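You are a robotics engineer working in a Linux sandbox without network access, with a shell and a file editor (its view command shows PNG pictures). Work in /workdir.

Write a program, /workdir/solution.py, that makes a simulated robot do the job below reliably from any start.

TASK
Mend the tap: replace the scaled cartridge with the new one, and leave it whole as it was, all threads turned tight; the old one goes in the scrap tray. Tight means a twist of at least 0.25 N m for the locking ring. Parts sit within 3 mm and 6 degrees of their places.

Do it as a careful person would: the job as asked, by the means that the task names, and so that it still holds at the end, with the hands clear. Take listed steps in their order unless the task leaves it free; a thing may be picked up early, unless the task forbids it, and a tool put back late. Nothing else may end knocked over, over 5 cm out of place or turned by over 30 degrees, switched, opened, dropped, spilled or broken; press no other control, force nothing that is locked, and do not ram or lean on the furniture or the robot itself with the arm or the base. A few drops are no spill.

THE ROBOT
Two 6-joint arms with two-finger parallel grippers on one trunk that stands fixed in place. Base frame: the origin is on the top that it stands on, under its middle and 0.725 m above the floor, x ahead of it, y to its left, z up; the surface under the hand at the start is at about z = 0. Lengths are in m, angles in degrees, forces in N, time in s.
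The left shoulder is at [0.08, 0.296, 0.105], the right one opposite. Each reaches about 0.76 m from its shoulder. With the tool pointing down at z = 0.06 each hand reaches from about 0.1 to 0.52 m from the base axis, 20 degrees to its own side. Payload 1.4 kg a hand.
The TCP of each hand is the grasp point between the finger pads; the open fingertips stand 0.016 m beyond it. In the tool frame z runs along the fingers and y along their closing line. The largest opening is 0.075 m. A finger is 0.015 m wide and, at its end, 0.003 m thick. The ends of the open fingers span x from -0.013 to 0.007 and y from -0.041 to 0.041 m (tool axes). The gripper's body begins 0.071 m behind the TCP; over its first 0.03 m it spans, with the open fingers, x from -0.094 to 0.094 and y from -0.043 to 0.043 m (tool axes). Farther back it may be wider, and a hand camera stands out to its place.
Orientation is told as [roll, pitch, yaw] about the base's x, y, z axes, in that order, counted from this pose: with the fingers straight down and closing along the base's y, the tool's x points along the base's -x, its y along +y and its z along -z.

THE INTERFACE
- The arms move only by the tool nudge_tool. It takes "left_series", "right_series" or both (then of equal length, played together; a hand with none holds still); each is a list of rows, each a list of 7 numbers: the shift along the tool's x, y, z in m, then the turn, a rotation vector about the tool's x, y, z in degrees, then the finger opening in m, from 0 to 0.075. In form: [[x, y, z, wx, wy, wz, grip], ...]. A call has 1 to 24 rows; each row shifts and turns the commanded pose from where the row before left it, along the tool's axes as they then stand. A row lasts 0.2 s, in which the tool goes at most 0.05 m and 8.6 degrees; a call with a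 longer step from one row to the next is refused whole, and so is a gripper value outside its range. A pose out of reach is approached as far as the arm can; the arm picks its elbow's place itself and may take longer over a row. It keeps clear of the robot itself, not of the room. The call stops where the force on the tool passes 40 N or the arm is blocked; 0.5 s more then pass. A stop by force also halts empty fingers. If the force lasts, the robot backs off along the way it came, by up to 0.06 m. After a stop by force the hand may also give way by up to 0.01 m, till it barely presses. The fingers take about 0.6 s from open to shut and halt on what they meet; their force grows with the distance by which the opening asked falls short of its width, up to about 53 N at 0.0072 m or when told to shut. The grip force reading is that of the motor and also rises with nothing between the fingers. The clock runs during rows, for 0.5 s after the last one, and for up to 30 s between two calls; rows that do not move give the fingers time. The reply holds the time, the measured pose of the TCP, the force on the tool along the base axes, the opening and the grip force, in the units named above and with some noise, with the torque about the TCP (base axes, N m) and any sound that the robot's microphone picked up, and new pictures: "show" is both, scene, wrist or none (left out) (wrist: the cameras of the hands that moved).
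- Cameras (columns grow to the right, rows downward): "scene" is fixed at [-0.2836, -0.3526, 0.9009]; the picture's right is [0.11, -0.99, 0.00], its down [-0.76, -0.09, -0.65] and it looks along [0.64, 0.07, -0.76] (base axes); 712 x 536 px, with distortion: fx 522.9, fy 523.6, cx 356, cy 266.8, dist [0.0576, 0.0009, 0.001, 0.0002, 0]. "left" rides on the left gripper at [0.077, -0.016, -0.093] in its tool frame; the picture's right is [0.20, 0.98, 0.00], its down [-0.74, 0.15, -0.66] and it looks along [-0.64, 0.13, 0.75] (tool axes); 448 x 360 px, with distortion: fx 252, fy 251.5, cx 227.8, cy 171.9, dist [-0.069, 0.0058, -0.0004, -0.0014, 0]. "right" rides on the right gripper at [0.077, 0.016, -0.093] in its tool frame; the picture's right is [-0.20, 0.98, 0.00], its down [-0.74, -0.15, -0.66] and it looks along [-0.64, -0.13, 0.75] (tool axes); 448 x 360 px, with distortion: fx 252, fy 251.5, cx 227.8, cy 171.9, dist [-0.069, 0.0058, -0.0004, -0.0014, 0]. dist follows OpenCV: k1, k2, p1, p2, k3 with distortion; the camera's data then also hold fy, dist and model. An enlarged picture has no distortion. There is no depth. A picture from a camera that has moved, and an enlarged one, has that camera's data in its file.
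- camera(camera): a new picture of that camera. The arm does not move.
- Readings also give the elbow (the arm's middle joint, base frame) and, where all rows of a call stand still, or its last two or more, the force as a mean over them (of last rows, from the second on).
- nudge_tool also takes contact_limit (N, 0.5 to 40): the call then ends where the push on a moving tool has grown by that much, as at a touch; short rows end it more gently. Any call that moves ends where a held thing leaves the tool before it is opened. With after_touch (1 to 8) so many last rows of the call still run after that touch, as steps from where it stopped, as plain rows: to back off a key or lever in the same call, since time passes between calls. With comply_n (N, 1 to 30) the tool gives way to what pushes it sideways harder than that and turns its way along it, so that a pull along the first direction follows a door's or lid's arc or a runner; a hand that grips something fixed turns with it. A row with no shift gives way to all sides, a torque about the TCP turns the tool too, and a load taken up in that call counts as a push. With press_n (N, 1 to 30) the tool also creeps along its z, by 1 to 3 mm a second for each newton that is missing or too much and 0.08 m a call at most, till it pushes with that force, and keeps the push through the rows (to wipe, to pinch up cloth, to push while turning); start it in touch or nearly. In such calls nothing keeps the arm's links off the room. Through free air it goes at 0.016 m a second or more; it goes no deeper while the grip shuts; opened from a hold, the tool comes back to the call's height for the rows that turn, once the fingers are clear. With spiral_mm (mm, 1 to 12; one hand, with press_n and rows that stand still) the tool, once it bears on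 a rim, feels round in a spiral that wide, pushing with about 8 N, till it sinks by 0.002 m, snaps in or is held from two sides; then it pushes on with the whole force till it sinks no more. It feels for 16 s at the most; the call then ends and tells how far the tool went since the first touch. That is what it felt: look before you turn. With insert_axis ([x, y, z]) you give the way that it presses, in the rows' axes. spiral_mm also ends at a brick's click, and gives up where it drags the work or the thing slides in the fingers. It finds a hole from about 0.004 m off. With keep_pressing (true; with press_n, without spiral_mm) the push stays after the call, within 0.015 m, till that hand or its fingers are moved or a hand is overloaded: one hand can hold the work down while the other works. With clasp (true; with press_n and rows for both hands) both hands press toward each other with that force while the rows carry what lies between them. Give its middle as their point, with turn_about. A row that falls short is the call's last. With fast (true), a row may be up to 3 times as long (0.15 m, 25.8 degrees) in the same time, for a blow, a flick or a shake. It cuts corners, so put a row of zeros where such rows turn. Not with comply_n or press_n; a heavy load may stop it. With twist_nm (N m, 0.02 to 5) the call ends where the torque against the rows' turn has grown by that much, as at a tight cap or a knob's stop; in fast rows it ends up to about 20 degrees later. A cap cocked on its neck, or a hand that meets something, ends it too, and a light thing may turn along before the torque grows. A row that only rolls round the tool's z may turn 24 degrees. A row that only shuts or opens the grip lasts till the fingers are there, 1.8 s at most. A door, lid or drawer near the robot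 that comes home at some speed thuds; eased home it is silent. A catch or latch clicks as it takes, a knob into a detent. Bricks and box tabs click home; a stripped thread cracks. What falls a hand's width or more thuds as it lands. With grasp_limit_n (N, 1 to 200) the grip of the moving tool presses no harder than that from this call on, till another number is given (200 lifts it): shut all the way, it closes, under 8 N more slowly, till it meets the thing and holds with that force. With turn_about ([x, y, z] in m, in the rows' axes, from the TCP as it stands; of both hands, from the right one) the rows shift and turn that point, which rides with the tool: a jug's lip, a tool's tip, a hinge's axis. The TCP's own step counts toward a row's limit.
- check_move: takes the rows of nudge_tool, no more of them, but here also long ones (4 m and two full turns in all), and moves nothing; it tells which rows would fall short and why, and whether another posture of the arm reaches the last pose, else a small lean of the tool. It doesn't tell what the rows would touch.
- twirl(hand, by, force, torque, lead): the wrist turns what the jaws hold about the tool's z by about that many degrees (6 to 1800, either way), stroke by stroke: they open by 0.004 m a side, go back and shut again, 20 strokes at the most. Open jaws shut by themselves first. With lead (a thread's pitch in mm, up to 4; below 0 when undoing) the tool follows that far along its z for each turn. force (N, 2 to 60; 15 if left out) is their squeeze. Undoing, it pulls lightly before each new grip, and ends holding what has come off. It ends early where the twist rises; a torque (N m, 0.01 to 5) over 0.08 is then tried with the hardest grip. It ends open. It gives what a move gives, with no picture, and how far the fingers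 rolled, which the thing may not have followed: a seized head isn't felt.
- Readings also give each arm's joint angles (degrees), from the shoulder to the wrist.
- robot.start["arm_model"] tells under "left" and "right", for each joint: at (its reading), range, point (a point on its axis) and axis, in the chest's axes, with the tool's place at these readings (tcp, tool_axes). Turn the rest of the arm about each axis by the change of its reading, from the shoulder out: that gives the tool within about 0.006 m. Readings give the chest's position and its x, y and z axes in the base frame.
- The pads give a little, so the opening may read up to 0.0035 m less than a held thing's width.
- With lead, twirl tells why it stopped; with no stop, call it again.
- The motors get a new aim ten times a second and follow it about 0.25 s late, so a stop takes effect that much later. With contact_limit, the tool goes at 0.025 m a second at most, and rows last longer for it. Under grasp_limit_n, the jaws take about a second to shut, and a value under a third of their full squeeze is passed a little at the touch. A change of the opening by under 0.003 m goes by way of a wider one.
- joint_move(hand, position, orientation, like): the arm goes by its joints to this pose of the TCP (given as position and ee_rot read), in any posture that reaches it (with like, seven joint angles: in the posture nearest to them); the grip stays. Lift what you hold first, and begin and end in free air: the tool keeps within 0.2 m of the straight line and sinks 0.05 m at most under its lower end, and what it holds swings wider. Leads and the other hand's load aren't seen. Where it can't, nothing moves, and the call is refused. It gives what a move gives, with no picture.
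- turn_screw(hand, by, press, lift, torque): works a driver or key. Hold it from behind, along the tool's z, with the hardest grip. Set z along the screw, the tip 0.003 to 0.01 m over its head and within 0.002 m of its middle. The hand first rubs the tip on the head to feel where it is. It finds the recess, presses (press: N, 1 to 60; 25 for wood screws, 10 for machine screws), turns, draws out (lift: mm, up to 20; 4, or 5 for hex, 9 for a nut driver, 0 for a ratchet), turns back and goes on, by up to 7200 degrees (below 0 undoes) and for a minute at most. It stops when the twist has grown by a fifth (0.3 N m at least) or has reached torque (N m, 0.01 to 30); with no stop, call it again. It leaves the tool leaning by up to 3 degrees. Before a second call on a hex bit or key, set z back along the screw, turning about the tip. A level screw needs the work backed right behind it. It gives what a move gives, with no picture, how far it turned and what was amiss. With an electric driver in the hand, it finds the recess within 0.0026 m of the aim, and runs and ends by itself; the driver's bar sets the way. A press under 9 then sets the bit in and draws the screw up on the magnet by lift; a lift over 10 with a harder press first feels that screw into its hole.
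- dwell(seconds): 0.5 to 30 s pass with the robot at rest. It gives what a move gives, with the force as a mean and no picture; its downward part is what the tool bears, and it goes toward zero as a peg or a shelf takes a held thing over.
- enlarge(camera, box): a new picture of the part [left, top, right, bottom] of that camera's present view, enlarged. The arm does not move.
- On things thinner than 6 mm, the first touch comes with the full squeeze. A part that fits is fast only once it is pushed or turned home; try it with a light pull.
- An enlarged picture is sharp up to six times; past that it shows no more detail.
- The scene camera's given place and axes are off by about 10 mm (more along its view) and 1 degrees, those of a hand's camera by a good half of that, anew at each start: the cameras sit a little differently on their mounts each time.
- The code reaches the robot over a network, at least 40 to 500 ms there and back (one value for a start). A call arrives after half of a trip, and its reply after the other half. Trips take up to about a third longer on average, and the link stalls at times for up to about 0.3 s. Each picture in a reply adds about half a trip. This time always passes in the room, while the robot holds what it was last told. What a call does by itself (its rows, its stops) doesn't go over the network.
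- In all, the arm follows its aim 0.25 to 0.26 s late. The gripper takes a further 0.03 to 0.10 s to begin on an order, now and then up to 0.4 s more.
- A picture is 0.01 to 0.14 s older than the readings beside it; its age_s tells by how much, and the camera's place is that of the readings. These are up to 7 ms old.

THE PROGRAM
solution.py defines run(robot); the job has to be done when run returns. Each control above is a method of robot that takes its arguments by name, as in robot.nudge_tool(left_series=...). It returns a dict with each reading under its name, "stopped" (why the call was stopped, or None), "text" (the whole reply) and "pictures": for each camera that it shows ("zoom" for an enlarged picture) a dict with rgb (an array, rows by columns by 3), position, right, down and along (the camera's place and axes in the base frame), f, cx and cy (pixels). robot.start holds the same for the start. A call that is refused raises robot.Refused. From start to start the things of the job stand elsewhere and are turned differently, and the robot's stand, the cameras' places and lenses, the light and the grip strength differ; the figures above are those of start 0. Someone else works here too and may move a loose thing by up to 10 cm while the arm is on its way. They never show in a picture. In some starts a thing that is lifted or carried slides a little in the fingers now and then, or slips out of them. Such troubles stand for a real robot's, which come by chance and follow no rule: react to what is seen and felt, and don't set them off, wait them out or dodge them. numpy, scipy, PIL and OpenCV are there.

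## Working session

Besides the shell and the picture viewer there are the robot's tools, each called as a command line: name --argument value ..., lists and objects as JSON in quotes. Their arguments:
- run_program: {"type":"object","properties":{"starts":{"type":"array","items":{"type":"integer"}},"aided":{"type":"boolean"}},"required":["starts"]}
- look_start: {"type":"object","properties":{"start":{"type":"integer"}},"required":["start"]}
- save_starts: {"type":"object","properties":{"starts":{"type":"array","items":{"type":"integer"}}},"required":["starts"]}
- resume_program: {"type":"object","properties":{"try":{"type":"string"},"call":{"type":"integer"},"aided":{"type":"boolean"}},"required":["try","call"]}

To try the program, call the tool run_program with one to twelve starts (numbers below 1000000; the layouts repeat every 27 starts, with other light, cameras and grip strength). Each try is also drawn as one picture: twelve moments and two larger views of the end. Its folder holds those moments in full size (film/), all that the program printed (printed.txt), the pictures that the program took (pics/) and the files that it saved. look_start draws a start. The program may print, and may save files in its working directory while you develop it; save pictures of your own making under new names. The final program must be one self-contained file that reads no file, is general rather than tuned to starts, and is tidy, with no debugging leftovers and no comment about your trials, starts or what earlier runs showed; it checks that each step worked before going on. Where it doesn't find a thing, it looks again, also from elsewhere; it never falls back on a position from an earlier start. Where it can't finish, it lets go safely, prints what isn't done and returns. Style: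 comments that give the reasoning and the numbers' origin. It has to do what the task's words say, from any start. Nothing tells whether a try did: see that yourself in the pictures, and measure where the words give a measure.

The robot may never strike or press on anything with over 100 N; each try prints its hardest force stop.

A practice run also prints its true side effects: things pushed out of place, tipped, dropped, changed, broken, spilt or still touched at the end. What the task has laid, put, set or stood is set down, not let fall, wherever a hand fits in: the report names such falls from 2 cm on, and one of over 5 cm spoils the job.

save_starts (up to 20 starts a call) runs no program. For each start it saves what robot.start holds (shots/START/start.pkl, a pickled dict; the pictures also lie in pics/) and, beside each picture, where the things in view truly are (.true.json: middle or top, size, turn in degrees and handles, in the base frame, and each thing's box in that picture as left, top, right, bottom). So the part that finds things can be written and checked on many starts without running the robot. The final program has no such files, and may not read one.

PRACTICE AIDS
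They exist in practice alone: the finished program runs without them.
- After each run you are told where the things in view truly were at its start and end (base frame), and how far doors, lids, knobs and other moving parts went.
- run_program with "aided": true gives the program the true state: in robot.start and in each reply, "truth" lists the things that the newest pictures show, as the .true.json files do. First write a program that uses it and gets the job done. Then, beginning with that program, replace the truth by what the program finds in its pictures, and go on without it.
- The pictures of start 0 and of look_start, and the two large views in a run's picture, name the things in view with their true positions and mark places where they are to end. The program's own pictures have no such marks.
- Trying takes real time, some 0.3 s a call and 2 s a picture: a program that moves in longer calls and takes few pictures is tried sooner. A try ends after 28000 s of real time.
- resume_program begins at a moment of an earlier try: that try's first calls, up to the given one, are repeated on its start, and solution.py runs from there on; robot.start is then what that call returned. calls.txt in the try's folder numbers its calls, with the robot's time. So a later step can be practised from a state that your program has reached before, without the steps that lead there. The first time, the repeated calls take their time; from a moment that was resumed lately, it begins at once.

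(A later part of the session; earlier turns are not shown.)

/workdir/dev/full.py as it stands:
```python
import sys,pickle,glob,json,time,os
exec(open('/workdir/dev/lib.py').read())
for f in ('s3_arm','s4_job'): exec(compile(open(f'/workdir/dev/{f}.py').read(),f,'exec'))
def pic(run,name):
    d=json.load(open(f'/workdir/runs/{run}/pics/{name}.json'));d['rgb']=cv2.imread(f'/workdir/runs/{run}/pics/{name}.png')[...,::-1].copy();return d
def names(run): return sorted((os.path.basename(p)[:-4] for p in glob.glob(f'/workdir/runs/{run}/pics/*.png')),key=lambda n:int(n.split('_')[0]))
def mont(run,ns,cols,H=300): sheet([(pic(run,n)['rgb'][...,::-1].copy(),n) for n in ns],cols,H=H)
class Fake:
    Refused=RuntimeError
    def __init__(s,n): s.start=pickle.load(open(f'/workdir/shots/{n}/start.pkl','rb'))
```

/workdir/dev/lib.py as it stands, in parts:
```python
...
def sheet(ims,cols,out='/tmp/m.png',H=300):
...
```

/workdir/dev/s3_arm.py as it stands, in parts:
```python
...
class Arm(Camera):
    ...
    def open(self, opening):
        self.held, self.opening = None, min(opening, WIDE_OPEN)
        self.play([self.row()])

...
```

View /tmp/m.png

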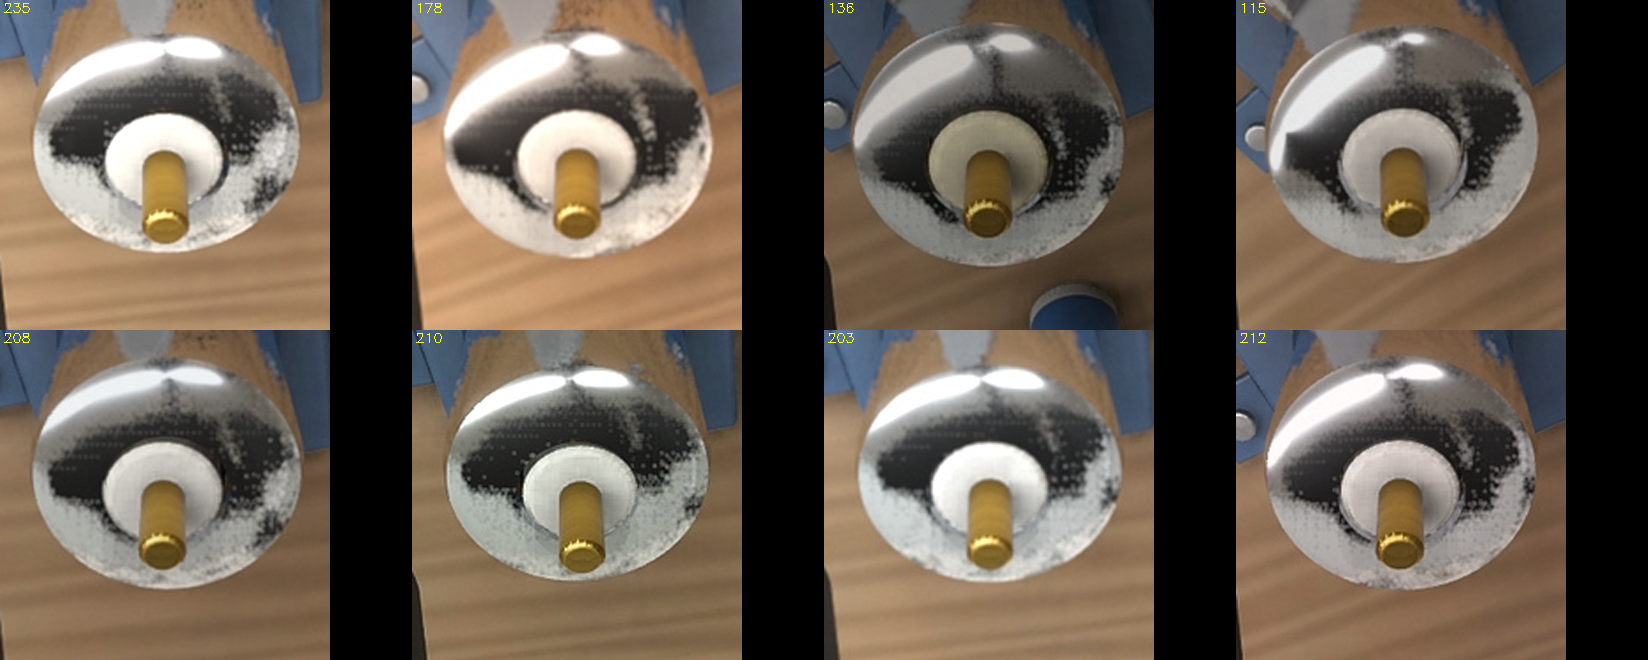

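```bash
cd /workdir; ls runs/034_start255/pics | grep png | tr '\n' ' '; cmp solution.py dev/old34/solution.py && echo same
```

```text
000_left.png 000_right.png 000_scene.png 001_scene.png 002_zoom.png 006_zoom.png 007_left.png 008_zoom.png 009_zoom.png 010_scene.png 011_zoom.png 012_zoom.png 014_scene.png 018_zoom.png 021_zoom.png 024_zoom.png 027_zoom.png 030_zoom.png 034_left.png 035_zoom.png 045_left.png 046_zoom.png 050_left.png 051_zoom.png 056_zoom.png 059_zoom.png 062_zoom.png 066_zoom.png 069_zoom.png 073_left.png 074_zoom.png 076_zoom.png 088_zoom.png 090_zoom.png 092_zoom.png 094_zoom.png 098_zoom.png 101_left.png 102_zoom.png 105_zoom.png 116_zoom.png 118_zoom.png 121_zoom.png 124_zoom.png 131_zoom.png 139_zoom.png 146_zoom.png 152_zoom.png 160_zoom.png 167_zoom.png 173_zoom.png 179_zoom.png 183_left.png 184_zoom.png 186_zoom.png 194_left.png 199_zoom.png 201_zoom.png 203_zoom.png 206_zoom.png 210_zoom.png 213_zoom.png 216_left.png 219_left.png 220_zoom.png 222_zoom.png 234_left.png 235_zoom.png 237_zoom.png 240_left.png 241_zoom.png 245_left.png 246_zoom.png 250_zoom.png 252_zoom.png 255_zoom.png 257_zoom.png 259_zoom.png 263_zoom.png 266_zoom.png 267_zoom.png 270_zoom.png 271_zoom.png 282_zoom.png 285_left.png 286_zoom.png 290_zoom.png 292_zoom.png 295_zoom.png 299_zoom.png 302_zoom.png 305_zoom.png 308_zoom.png 309_zoom.png 313_zoom.png 314_zoom.png 324_zoom.png 331_zoom.png 340_zoom.png 348_zoom.png 356_zoom.png 364_zoom.png 372_zoom.png 380_zoom.png 388_zoom.png 395_zoom.png 399_left.png 400_zoom.png 404_zoom.png 406_zoom.png 408_zoom.png 411_zoom.png 414_zoom.png 417_zoom.png 420_zoom.png 421_zoom.png 426_zoom.png 427_zoom.png 443_zoom.png 446_left.png 447_zoom.png 453_zoom.png 456_zoom.png 458_zoom.png 461_zoom.png 464_zoom.png 467_zoom.png 470_zoom.png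 471_zoom.png 474_zoom.png 475_zoom.png 489_zoom.png same
```

```bash
cd /workdir; cat > /tmp/a.py <<'EOF'
exec(open('/workdir/dev/full.py').read())
r='034_start255'
mont(r,['216_left','234_left','235_zoom','237_zoom','240_left','241_zoom'],3,330)
EOF
python3 /tmp/a.py; grep -n "def colour" -A22 dev/s1_base.py
```

```text
183:    def colour(self, name):
184-        """How surely, from 0 to 1, each pixel has this colour.
185-
186-        Against the table's, the tint of the plate is (-0.48, 0.53), of the new cartridge
187-        (-0.62, 0.64), of white or grey (-0.23, 0.27), of the tray (0.75, 0.1) and of brass
188-        (0, -0.6). Each ramp lies between its colour and the nearest other one.
189-        """
190-        u, v = np.moveaxis(self.tint, -1, 0)
191-        ramp = {"wood": lambda: (0.17 - np.hypot(u, v - 0.02)) / 0.05,
192-                "blue": lambda: ((v - u) / 2 - 0.38) / 0.07,
193-                "red": lambda: np.minimum(u - 0.17, v + 0.15) / 0.08,
194-                "brass": lambda: (-0.2 - v) / 0.1,
195-                "ground": lambda: np.maximum(self.colour("wood"), self.colour("red"))}[name]()
196-        return np.clip(ramp, 0, 1).astype(np.float32)
197-
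198-    def from_above(self, image, points):
199-        """The values of an image at a grid of points; 0 where the picture does not show them."""
200-        pixels = self.pixels(points)
201-        return sample(image, pixels) * self.shows(pixels)
202-
203-    def ground_is(self, colour, spot, radius):
204-        """Whether the ground round a spot has this colour, as far as the picture shows it."""
205-        cells = grid(spot, radius, 0.003, spot[2])
```

View /tmp/m.png

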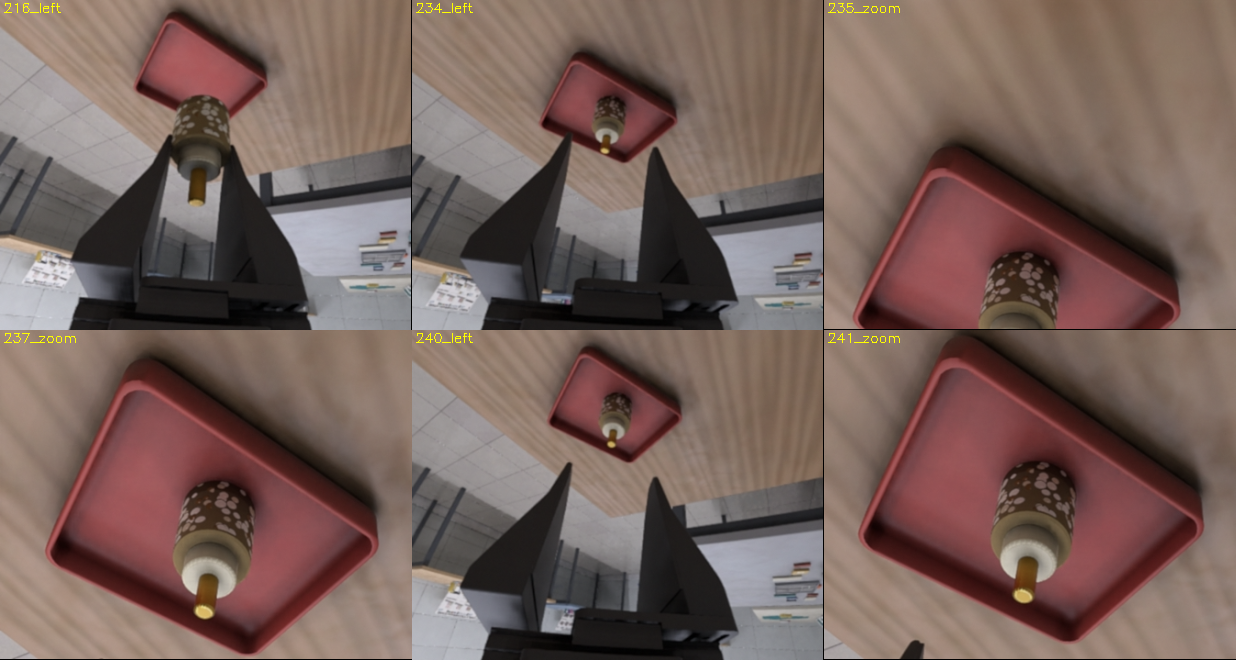

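run_program --starts '[259,260,261,262,263,264,266,267,268,269,272,273]'

```text
start 259: the program ran to its end; ended at 544 s after 419 calls; force stops 0; side effects: none; picture: runs/035_start259/film.png
truly, at the start (base frame, m): new cartridge middle [0.092, 0.04, 0.033], turned 117.0 degrees; cover dome middle [0.23, -0.194, 0.07], turned -45.0 degrees; tap handle middle [0.21, -0.214, 0.103], turned -45.0 degrees; scrap tray top [0.372, -0.45, 0.004], turned -74.0 degrees; scrap tray middle [0.372, -0.45, 0.011], turned -74.0 degrees; leaflet middle [0.372, 0.071, 0.133], turned -42.0 degrees
truly, at the end (base frame, m): cover dome middle [0.23, -0.194, 0.07], turned -42.0 degrees; tap handle middle [0.21, -0.214, 0.103], turned -45.0 degrees; scaled cartridge middle [0.373, -0.45, 0.037], turned -102.0 degrees; scrap tray top [0.372, -0.45, 0.004], turned -74.0 degrees; leaflet middle [0.372, 0.071, 0.133], turned -42.0 degrees; scrap tray middle [0.372, -0.45, 0.011], turned -74.0 degrees
The tap is mended.

start 260: the program ran to its end; ended at 532 s after 392 calls; force stops 0; side effects: none; picture: runs/035_start260/film.png
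truly, at the start (base frame, m): new cartridge middle [0.191, -0.017, 0.033], turned -34.0 degrees; cover dome middle [0.275, -0.05, 0.07], turned -90.0 degrees; tap handle middle [0.247, -0.05, 0.103], turned -90.0 degrees; scrap tray top [0.153, -0.484, 0.004], turned -119.0 degrees; leaflet middle [0.552, 0.015, 0.133], turned -103.0 degrees; scrap tray middle [0.153, -0.484, 0.011], turned -119.0 degrees
truly, at the end (base frame, m): cover dome middle [0.275, -0.05, 0.07], turned -90.0 degrees; tap handle middle [0.247, -0.05, 0.103], turned -90.0 degrees; scaled cartridge middle [0.151, -0.484, 0.037], turned 160.0 degrees; scrap tray top [0.153, -0.484, 0.004], turned -119.0 degrees; scrap tray middle [0.153, -0.484, 0.011], turned -119.0 degrees; leaflet middle [0.552, 0.015, 0.133], turned -103.0 degrees
The tap is mended.

start 261: the program ran to its end; ended at 609 s after 471 calls; force stops 0; side effects: none; picture: runs/035_start261/film.png
truly, at the start (base frame, m): new cartridge middle [0.362, 0.307, 0.033], turned 7.0 degrees; cover dome middle [0.275, -0.05, 0.07], turned -90.0 degrees; tap handle middle [0.247, -0.05, 0.103], turned -90.0 degrees; scrap tray top [0.215, -0.495, 0.004], turned -123.0 degrees; scrap tray middle [0.215, -0.495, 0.011], turned -123.0 degrees; leaflet middle [0.59, 0.041, 0.133], turned -91.0 degrees
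truly, at the end (base frame, m): new cartridge middle [0.274, -0.05, 0.075], turned -86.0 degrees; cover dome middle [0.275, -0.05, 0.07], turned -99.0 degrees; tap handle middle [0.247, -0.05, 0.103], turned -90.0 degrees; scaled cartridge middle [0.214, -0.496, 0.037], turned 168.0 degrees; scrap tray top [0.215, -0.495, 0.004], turned -123.0 degrees; scrap tray middle [0.215, -0.495, 0.011], turned -123.0 degrees; leaflet middle [0.59, 0.041, 0.133], turned -91.0 degrees
The tap is mended.

start 262: the program ran to its end; ended at 546 s after 420 calls; force stops 0; side effects: none; picture: runs/035_start262/film.png
truly, at the start (base frame, m): new cartridge middle [0.149, 0.017, 0.033], turned -60.0 degrees; cover dome middle [0.301, -0.124, 0.07], turned -45.0 degrees; tap handle middle [0.281, -0.144, 0.103], turned -45.0 degrees; scrap tray top [0.421, -0.56, 0.004], turned -42.0 degrees; scrap tray middle [0.421, -0.56, 0.011], turned -42.0 degrees; leaflet middle [0.621, 0.017, 0.133], turned -35.0 degrees
truly, at the end (base frame, m): cover dome middle [0.301, -0.124, 0.07], turned -39.0 degrees; tap handle middle [0.281, -0.143, 0.103], turned -45.0 degrees; scaled cartridge middle [0.415, -0.561, 0.037], turned -167.0 degrees; scrap tray top [0.421, -0.56, 0.004], turned -42.0 degrees; scrap tray middle [0.421, -0.56, 0.011], turned -42.0 degrees; leaflet middle [0.621, 0.017, 0.133], turned -35.0 degrees
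Trouble: the new cartridge slipped.
The tap is mended.

start 263: the program ran to its end; ended at 542 s after 425 calls; force stops 0; side effects: none; picture: runs/035_start263/film.png
truly, at the start (base frame, m): new cartridge middle [0.363, -0.13, 0.033], turned -149.0 degrees; cover dome middle [0.225, -0.2, 0.07], turned -90.0 degrees; tap handle middle [0.197, -0.2, 0.103], turned -90.0 degrees; scrap tray top [0.092, -0.515, 0.004], turned -87.0 degrees; leaflet middle [0.539, -0.13, 0.133], turned -92.0 degrees; scrap tray middle [0.092, -0.515, 0.011], turned -87.0 degrees
truly, at the end (base frame, m): cover dome middle [0.225, -0.2, 0.07], turned -92.0 degrees; tap handle middle [0.197, -0.2, 0.103], turned -90.0 degrees; scaled cartridge middle [0.087, -0.515, 0.037], turned 160.0 degrees; scrap tray middle [0.092, -0.515, 0.011], turned -87.0 degrees; leaflet middle [0.539, -0.13, 0.133], turned -92.0 degrees
The tap is mended.

start 264: the program ran to its end; ended at 505 s after 402 calls; force stops 0; side effects: none; picture: runs/035_start264/film.png
truly, at the start (base frame, m): new cartridge middle [0.083, -0.108, 0.033], turned 66.0 degrees; cover dome middle [0.23, -0.124, 0.07], turned -45.0 degrees; tap handle middle [0.21, -0.144, 0.103], turned -45.0 degrees; scrap tray top [0.282, -0.492, 0.004], turned -22.0 degrees; scrap tray middle [0.282, -0.492, 0.011], turned -22.0 degrees; leaflet middle [0.505, 0.116, 0.133], turned -39.0 degrees
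truly, at the end (base frame, m): cover dome middle [0.23, -0.124, 0.07], turned -49.0 degrees; tap handle middle [0.21, -0.144, 0.103], turned -45.0 degrees; scaled cartridge middle [0.282, -0.495, 0.037], turned -131.0 degrees; scrap tray top [0.282, -0.492, 0.004], turned -22.0 degrees; scrap tray middle [0.282, -0.492, 0.011], turned -22.0 degrees; leaflet middle [0.505, 0.116, 0.133], turned -39.0 degrees
The tap is mended.

start 266: the program ran to its end; ended at 586 s after 414 calls; force stops 0; side effects: none; picture: runs/035_start266/film.png
truly, at the start (base frame, m): new cartridge middle [0.131, 0.118, 0.033], turned 161.0 degrees; cover dome middle [0.265, -0.159, 0.07], turned -45.0 degrees; tap handle middle [0.245, -0.179, 0.103], turned -45.0 degrees; scrap tray top [0.275, -0.548, 0.004], turned -69.0 degrees; scrap tray middle [0.275, -0.548, 0.011], turned -69.0 degrees; leaflet middle [0.522, 0.06, 0.133], turned -65.0 degrees
truly, at the end (base frame, m): cover dome middle [0.265, -0.159, 0.07], turned -50.0 degrees; tap handle middle [0.245, -0.179, 0.103], turned -46.0 degrees; scaled cartridge middle [0.277, -0.548, 0.037], turned -130.0 degrees; scrap tray top [0.275, -0.548, 0.004], turned -69.0 degrees; scrap tray middle [0.275, -0.548, 0.011], turned -69.0 degrees; leaflet middle [0.522, 0.06, 0.133], turned -65.0 degrees
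The tap is mended.

start 267: the program ran to its end; ended at 642 s after 468 calls; force stops 0; side effects: none; picture: runs/035_start267/film.png
truly, at the start (base frame, m): new cartridge middle [0.238, 0.249, 0.033], turned -137.0 degrees; cover dome middle [0.275, -0.05, 0.07], turned -90.0 degrees; tap handle middle [0.247, -0.05, 0.103], turned -90.0 degrees; leaflet middle [0.621, -0.159, 0.133], turned -72.0 degrees; scrap tray middle [0.196, -0.443, 0.011], turned -65.0 degrees
truly, at the end (base frame, m): new cartridge middle [0.275, -0.051, 0.075], turned 141.0 degrees; cover dome middle [0.275, -0.05, 0.07], turned -93.0 degrees; tap handle middle [0.247, -0.05, 0.103], turned -90.0 degrees; scaled cartridge middle [0.19, -0.438, 0.037], turned 176.0 degrees; scrap tray top [0.196, -0.443, 0.004], turned -65.0 degrees; scrap tray middle [0.196, -0.443, 0.011], turned -65.0 degrees; leaflet middle [0.621, -0.159, 0.133], turned -72.0 degrees
The tap is mended.

start 268: the program ran to its end; ended at 4088 s after 1681 calls; force stops 0; side effects: none; picture: runs/035_start268/film.png
truly, at the start (base frame, m): new cartridge middle [0.187, 0.115, 0.033], turned 177.0 degrees; cover dome middle [0.23, -0.053, 0.07], turned -45.0 degrees; tap handle middle [0.21, -0.073, 0.103], turned -45.0 degrees; scrap tray top [0.351, -0.461, 0.004], turned -49.0 degrees; scrap tray middle [0.351, -0.461, 0.011], turned -49.0 degrees; leaflet middle [0.46, 0.103, 0.133], turned -40.0 degrees
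truly, at the end (base frame, m): cover dome middle [0.23, -0.053, 0.07], turned -45.0 degrees; tap handle middle [0.21, -0.073, 0.103], turned -45.0 degrees; scaled cartridge middle [0.342, -0.47, 0.021], turned 152.0 degrees; scrap tray top [0.351, -0.461, 0.004], turned -49.0 degrees; scrap tray middle [0.351, -0.461, 0.011], turned -49.0 degrees; leaflet middle [0.464, 0.11, 0.133], turned -42.0 degrees
Trouble: the scaled cartridge slipped.
Trouble: the scaled cartridge was not found.
Trouble: the scaled cartridge was not found.
Trouble: the scaled cartridge was not found.
Trouble: the scaled cartridge was not found.
Trouble: the scaled cartridge slipped.
Trouble: the handle is not where it was.
The tap is mended.

start 269: the program ran to its end; ended at 527 s after 436 calls; force stops 0; side effects: none; picture: runs/035_start269/film.png
truly, at the start (base frame, m): new cartridge middle [0.213, -0.01, 0.033], turned -130.0 degrees; cover dome middle [0.371, -0.194, 0.07], turned -45.0 degrees; tap handle middle [0.351, -0.214, 0.103], turned -45.0 degrees; scrap tray top [0.496, -0.534, 0.004], turned -54.0 degrees; leaflet middle [0.592, 0.052, 0.133], turned -58.0 degrees; scrap tray middle [0.496, -0.534, 0.011], turned -54.0 degrees
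truly, at the end (base frame, m): cover dome middle [0.371, -0.194, 0.07], turned -45.0 degrees; tap handle middle [0.352, -0.215, 0.103], turned -44.0 degrees; scaled cartridge middle [0.495, -0.534, 0.037], turned -103.0 degrees; scrap tray top [0.496, -0.534, 0.004], turned -54.0 degrees; leaflet middle [0.592, 0.052, 0.133], turned -58.0 degrees; scrap tray middle [0.496, -0.534, 0.011], turned -54.0 degrees
The tap is mended.

start 272: the program ran to its end; ended at 568 s after 436 calls; force stops 0; side effects: none; picture: runs/035_start272/film.png
truly, at the start (base frame, m): new cartridge middle [0.382, 0.277, 0.033], turned -86.0 degrees; cover dome middle [0.275, -0.15, 0.07], turned -90.0 degrees; tap handle middle [0.247, -0.15, 0.103], turned -90.0 degrees; scrap tray top [0.076, -0.554, 0.004], turned -135.0 degrees; leaflet middle [0.654, -0.263, 0.133], turned -80.0 degrees; scrap tray middle [0.076, -0.554, 0.011], turned -135.0 degrees
truly, at the end (base frame, m): new cartridge middle [0.275, -0.15, 0.075], turned -170.0 degrees; locking ring middle [0.275, -0.15, 0.069], turned -75.0 degrees; cover dome middle [0.275, -0.15, 0.07], turned -87.0 degrees; tap handle middle [0.247, -0.15, 0.103], turned -90.0 degrees; scaled cartridge middle [0.072, -0.562, 0.037], turned 147.0 degrees; scrap tray top [0.076, -0.554, 0.004], turned -135.0 degrees; scrap tray middle [0.076, -0.554, 0.011], turned -135.0 degrees; leaflet middle [0.654, -0.263, 0.133], turned -80.0 degrees
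The tap is mended.

start 273: the program ran to its end; ended at 689 s after 532 calls; force stops 0; side effects: none; picture: runs/035_start273/film.png
truly, at the start (base frame, m): new cartridge middle [0.15, -0.194, 0.033], turned -129.0 degrees; cover dome middle [0.075, -0.1, 0.07], turned 90.0 degrees; tap handle middle [0.103, -0.1, 0.103], turned 90.0 degrees; scrap tray top [0.274, 0.252, 0.004], turned 93.0 degrees; scrap tray middle [0.274, 0.252, 0.011], turned 93.0 degrees
truly, at the end (base frame, m): cover dome middle [0.075, -0.1, 0.07], turned 86.0 degrees; tap handle middle [0.103, -0.1, 0.103], turned 90.0 degrees; scaled cartridge middle [0.273, 0.252, 0.037], turned 127.0 degrees; scrap tray top [0.274, 0.252, 0.004], turned 93.0 degrees; scrap tray middle [0.274, 0.252, 0.011], turned 93.0 degrees
The tap is mended.
```

View /workdir/runs/035_start268/film.png

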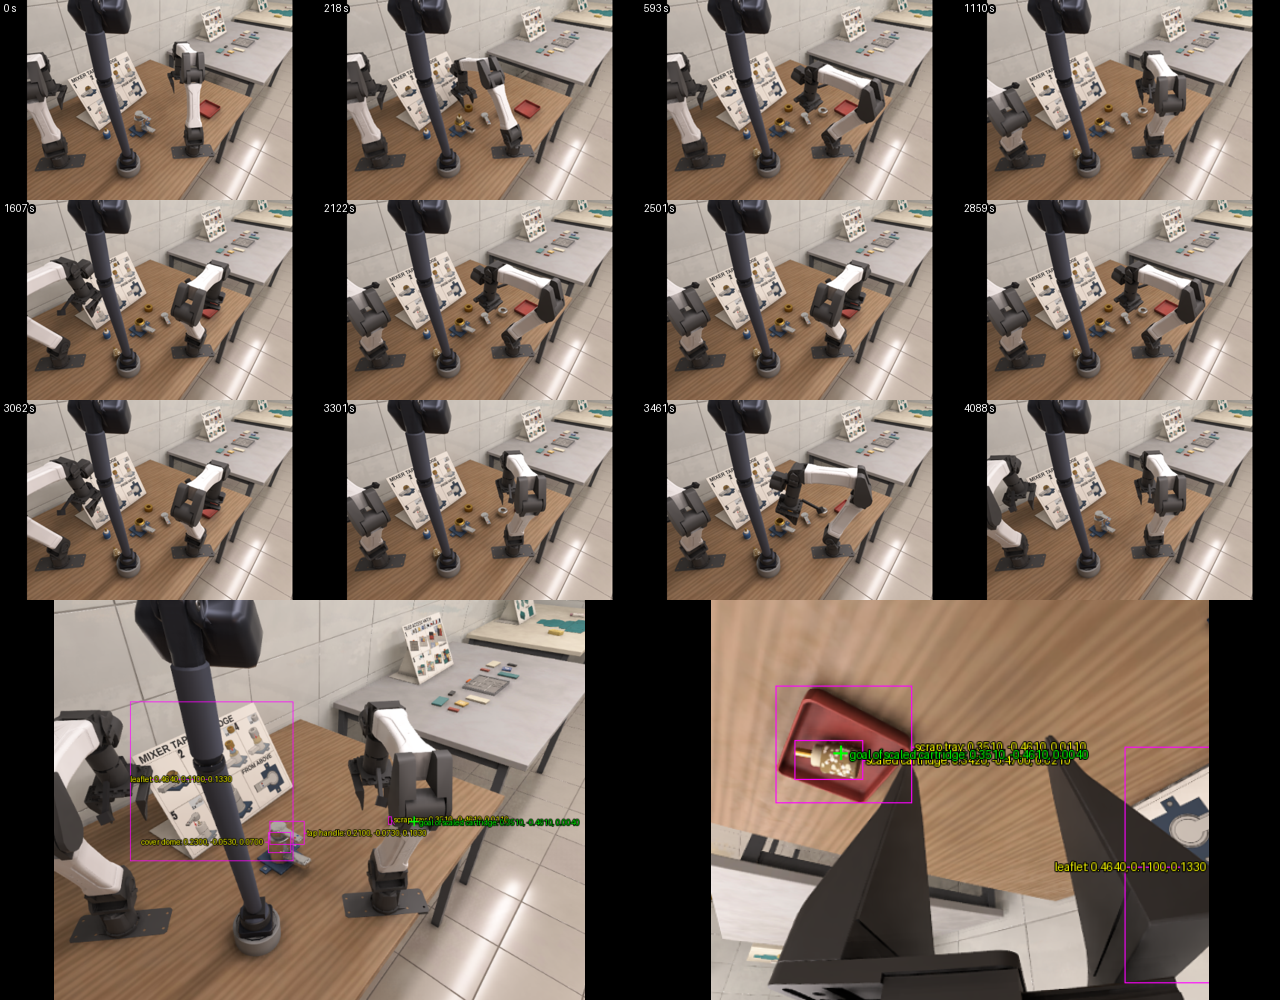

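```bash
cd /workdir; cmp solution.py runs/035_start273/solution.py && cmp solution.py runs/034_start265/solution.py && echo same; grep -n -i -E "open\(\"|pickle|json|truth|start [0-9]|trial|debug|TODO" solution.py | head; sed -n 1,40p solution.py
```

```text
same
"""Mend a mixer tap: strip it, scrap the scaled cartridge, fit the new one and rebuild it.

The order is the leaflet's: handle, cover dome, locking ring and cartridge come off, and go
back the other way round. The arm nearest to the tap does the work; the other one only
passes on what the first cannot reach.

The arm's readings are wrong by millimetres and degrees, but they are steady. So nothing is
aimed by them alone: a hand's camera measures both the held part and its seat, and the hand
moves by the difference. Poses are 4 x 4 matrices in the base frame, lengths are in metres
and angles in degrees. The sizes of the parts were measured from enlarged pictures.
"""
from collections import Counter
from contextlib import suppress
from copy import copy
from itertools import islice, product

import cv2
import numpy as np
from numpy.linalg import inv as inverse
from scipy import ndimage
from scipy.spatial.transform import Rotation

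MM = 0.001
UP = np.array([0.0, 0.0, 1.0])
HANGING = np.diag([-1.0, 1.0, -1.0])  # the tool's axes at roll = pitch = yaw = 0


class Trouble(Exception):
    """A step has gone wrong."""


# ---------------------------------------------------------------------------- geometry

def frame(axes=np.eye(3), at=(0, 0, 0)):
    pose = np.eye(4)
    pose[:3, :3], pose[:3, 3] = axes, at
    return pose


def shift(x=0.0, y=0.0, z=0.0):
```

```bash
cd /workdir; python3 - <<'EOF'
import cv2,numpy as np
ims=[cv2.imread(f'runs/{r}/film.png')[:600] for r in ('034_start247','035_start262')]
cv2.imwrite('/tmp/f.png',np.vstack(ims))
EOF
cat > /tmp/a.py <<'EOF'
exec(open('/workdir/dev/full.py').read())
out=[]
r='035_start268';N=[n for n in names(r) if 'zoom' not in n]
out+=[(r,n) for n in N[-20:-5]]
r='034_start255';out+=[(r,n) for n in ('034_left','045_left','050_left')]
r='035_start262';N=[n for n in names(r) if 'zoom' not in n];out+=[(r,n) for n in N[-8:-2]]
r='034_start247';N=[n for n in names(r) if 'zoom' not in n];out+=[(r,n) for n in N[-12:-6]]
sheet([(pic(r,n)['rgb'][...,::-1].copy(),r[-3:]+' '+n) for r,n in out],6,H=220)
EOF
python3 /tmp/a.py
```

```text
(no output)
```

View /tmp/m.png

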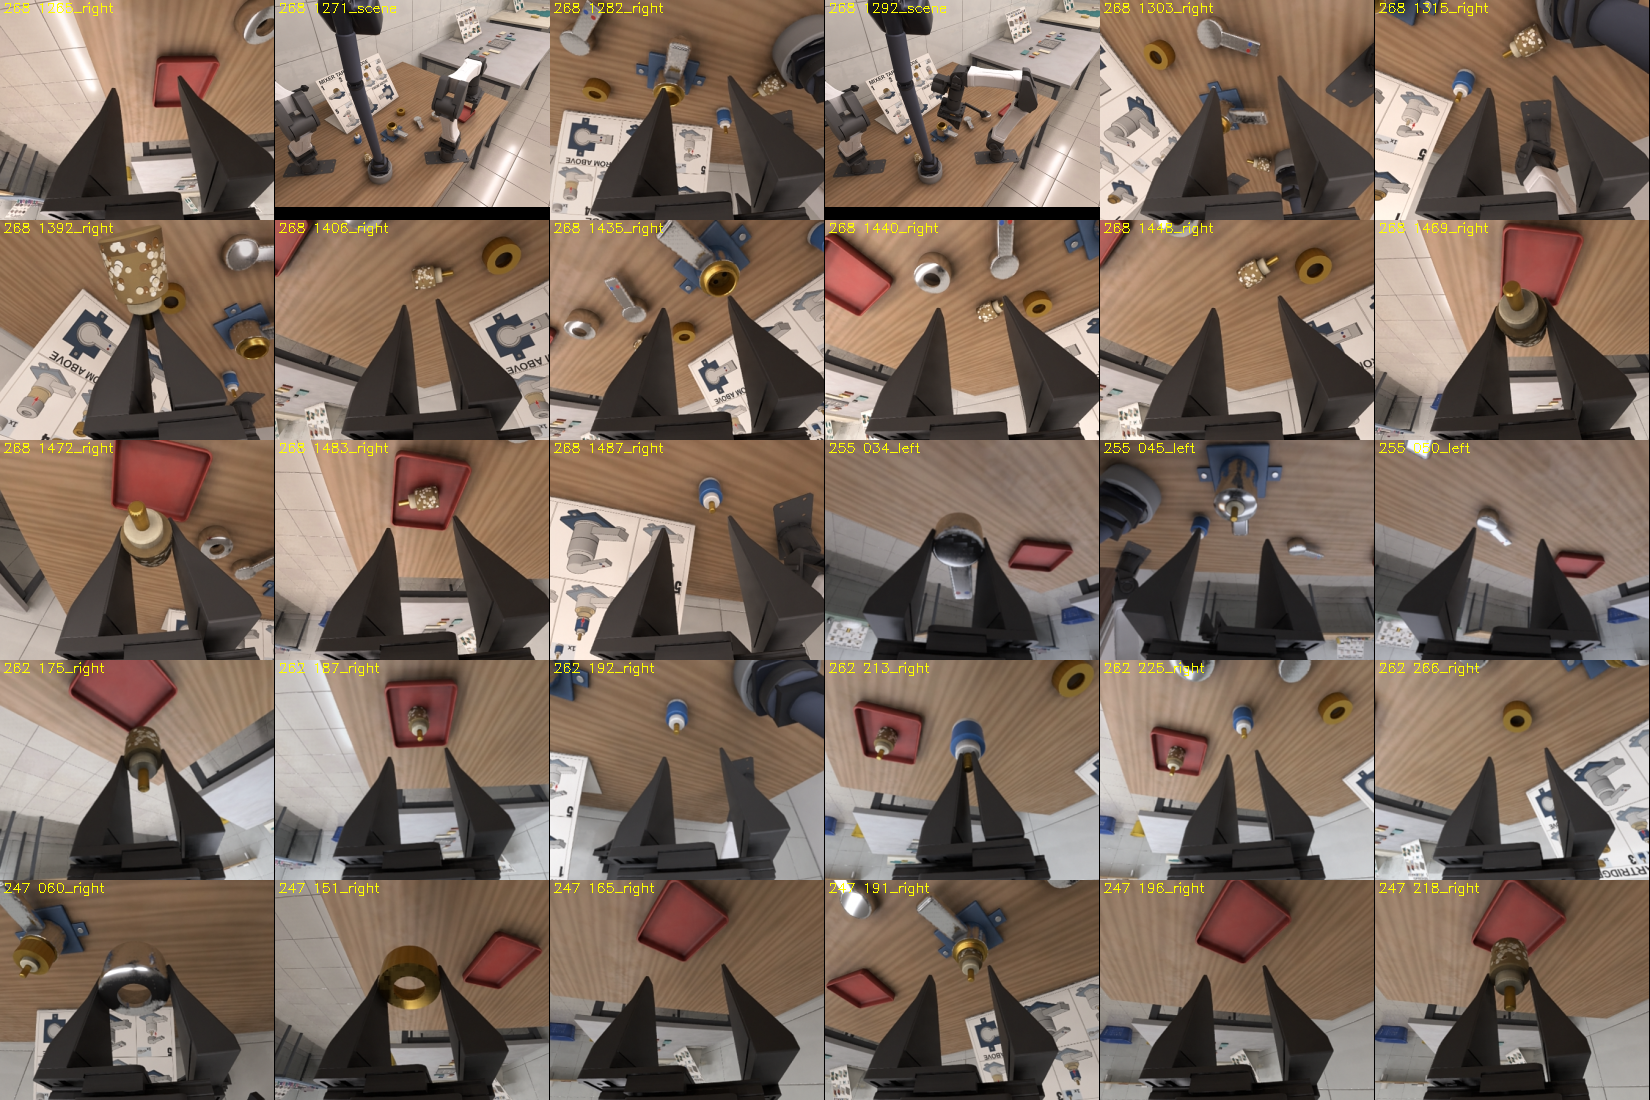

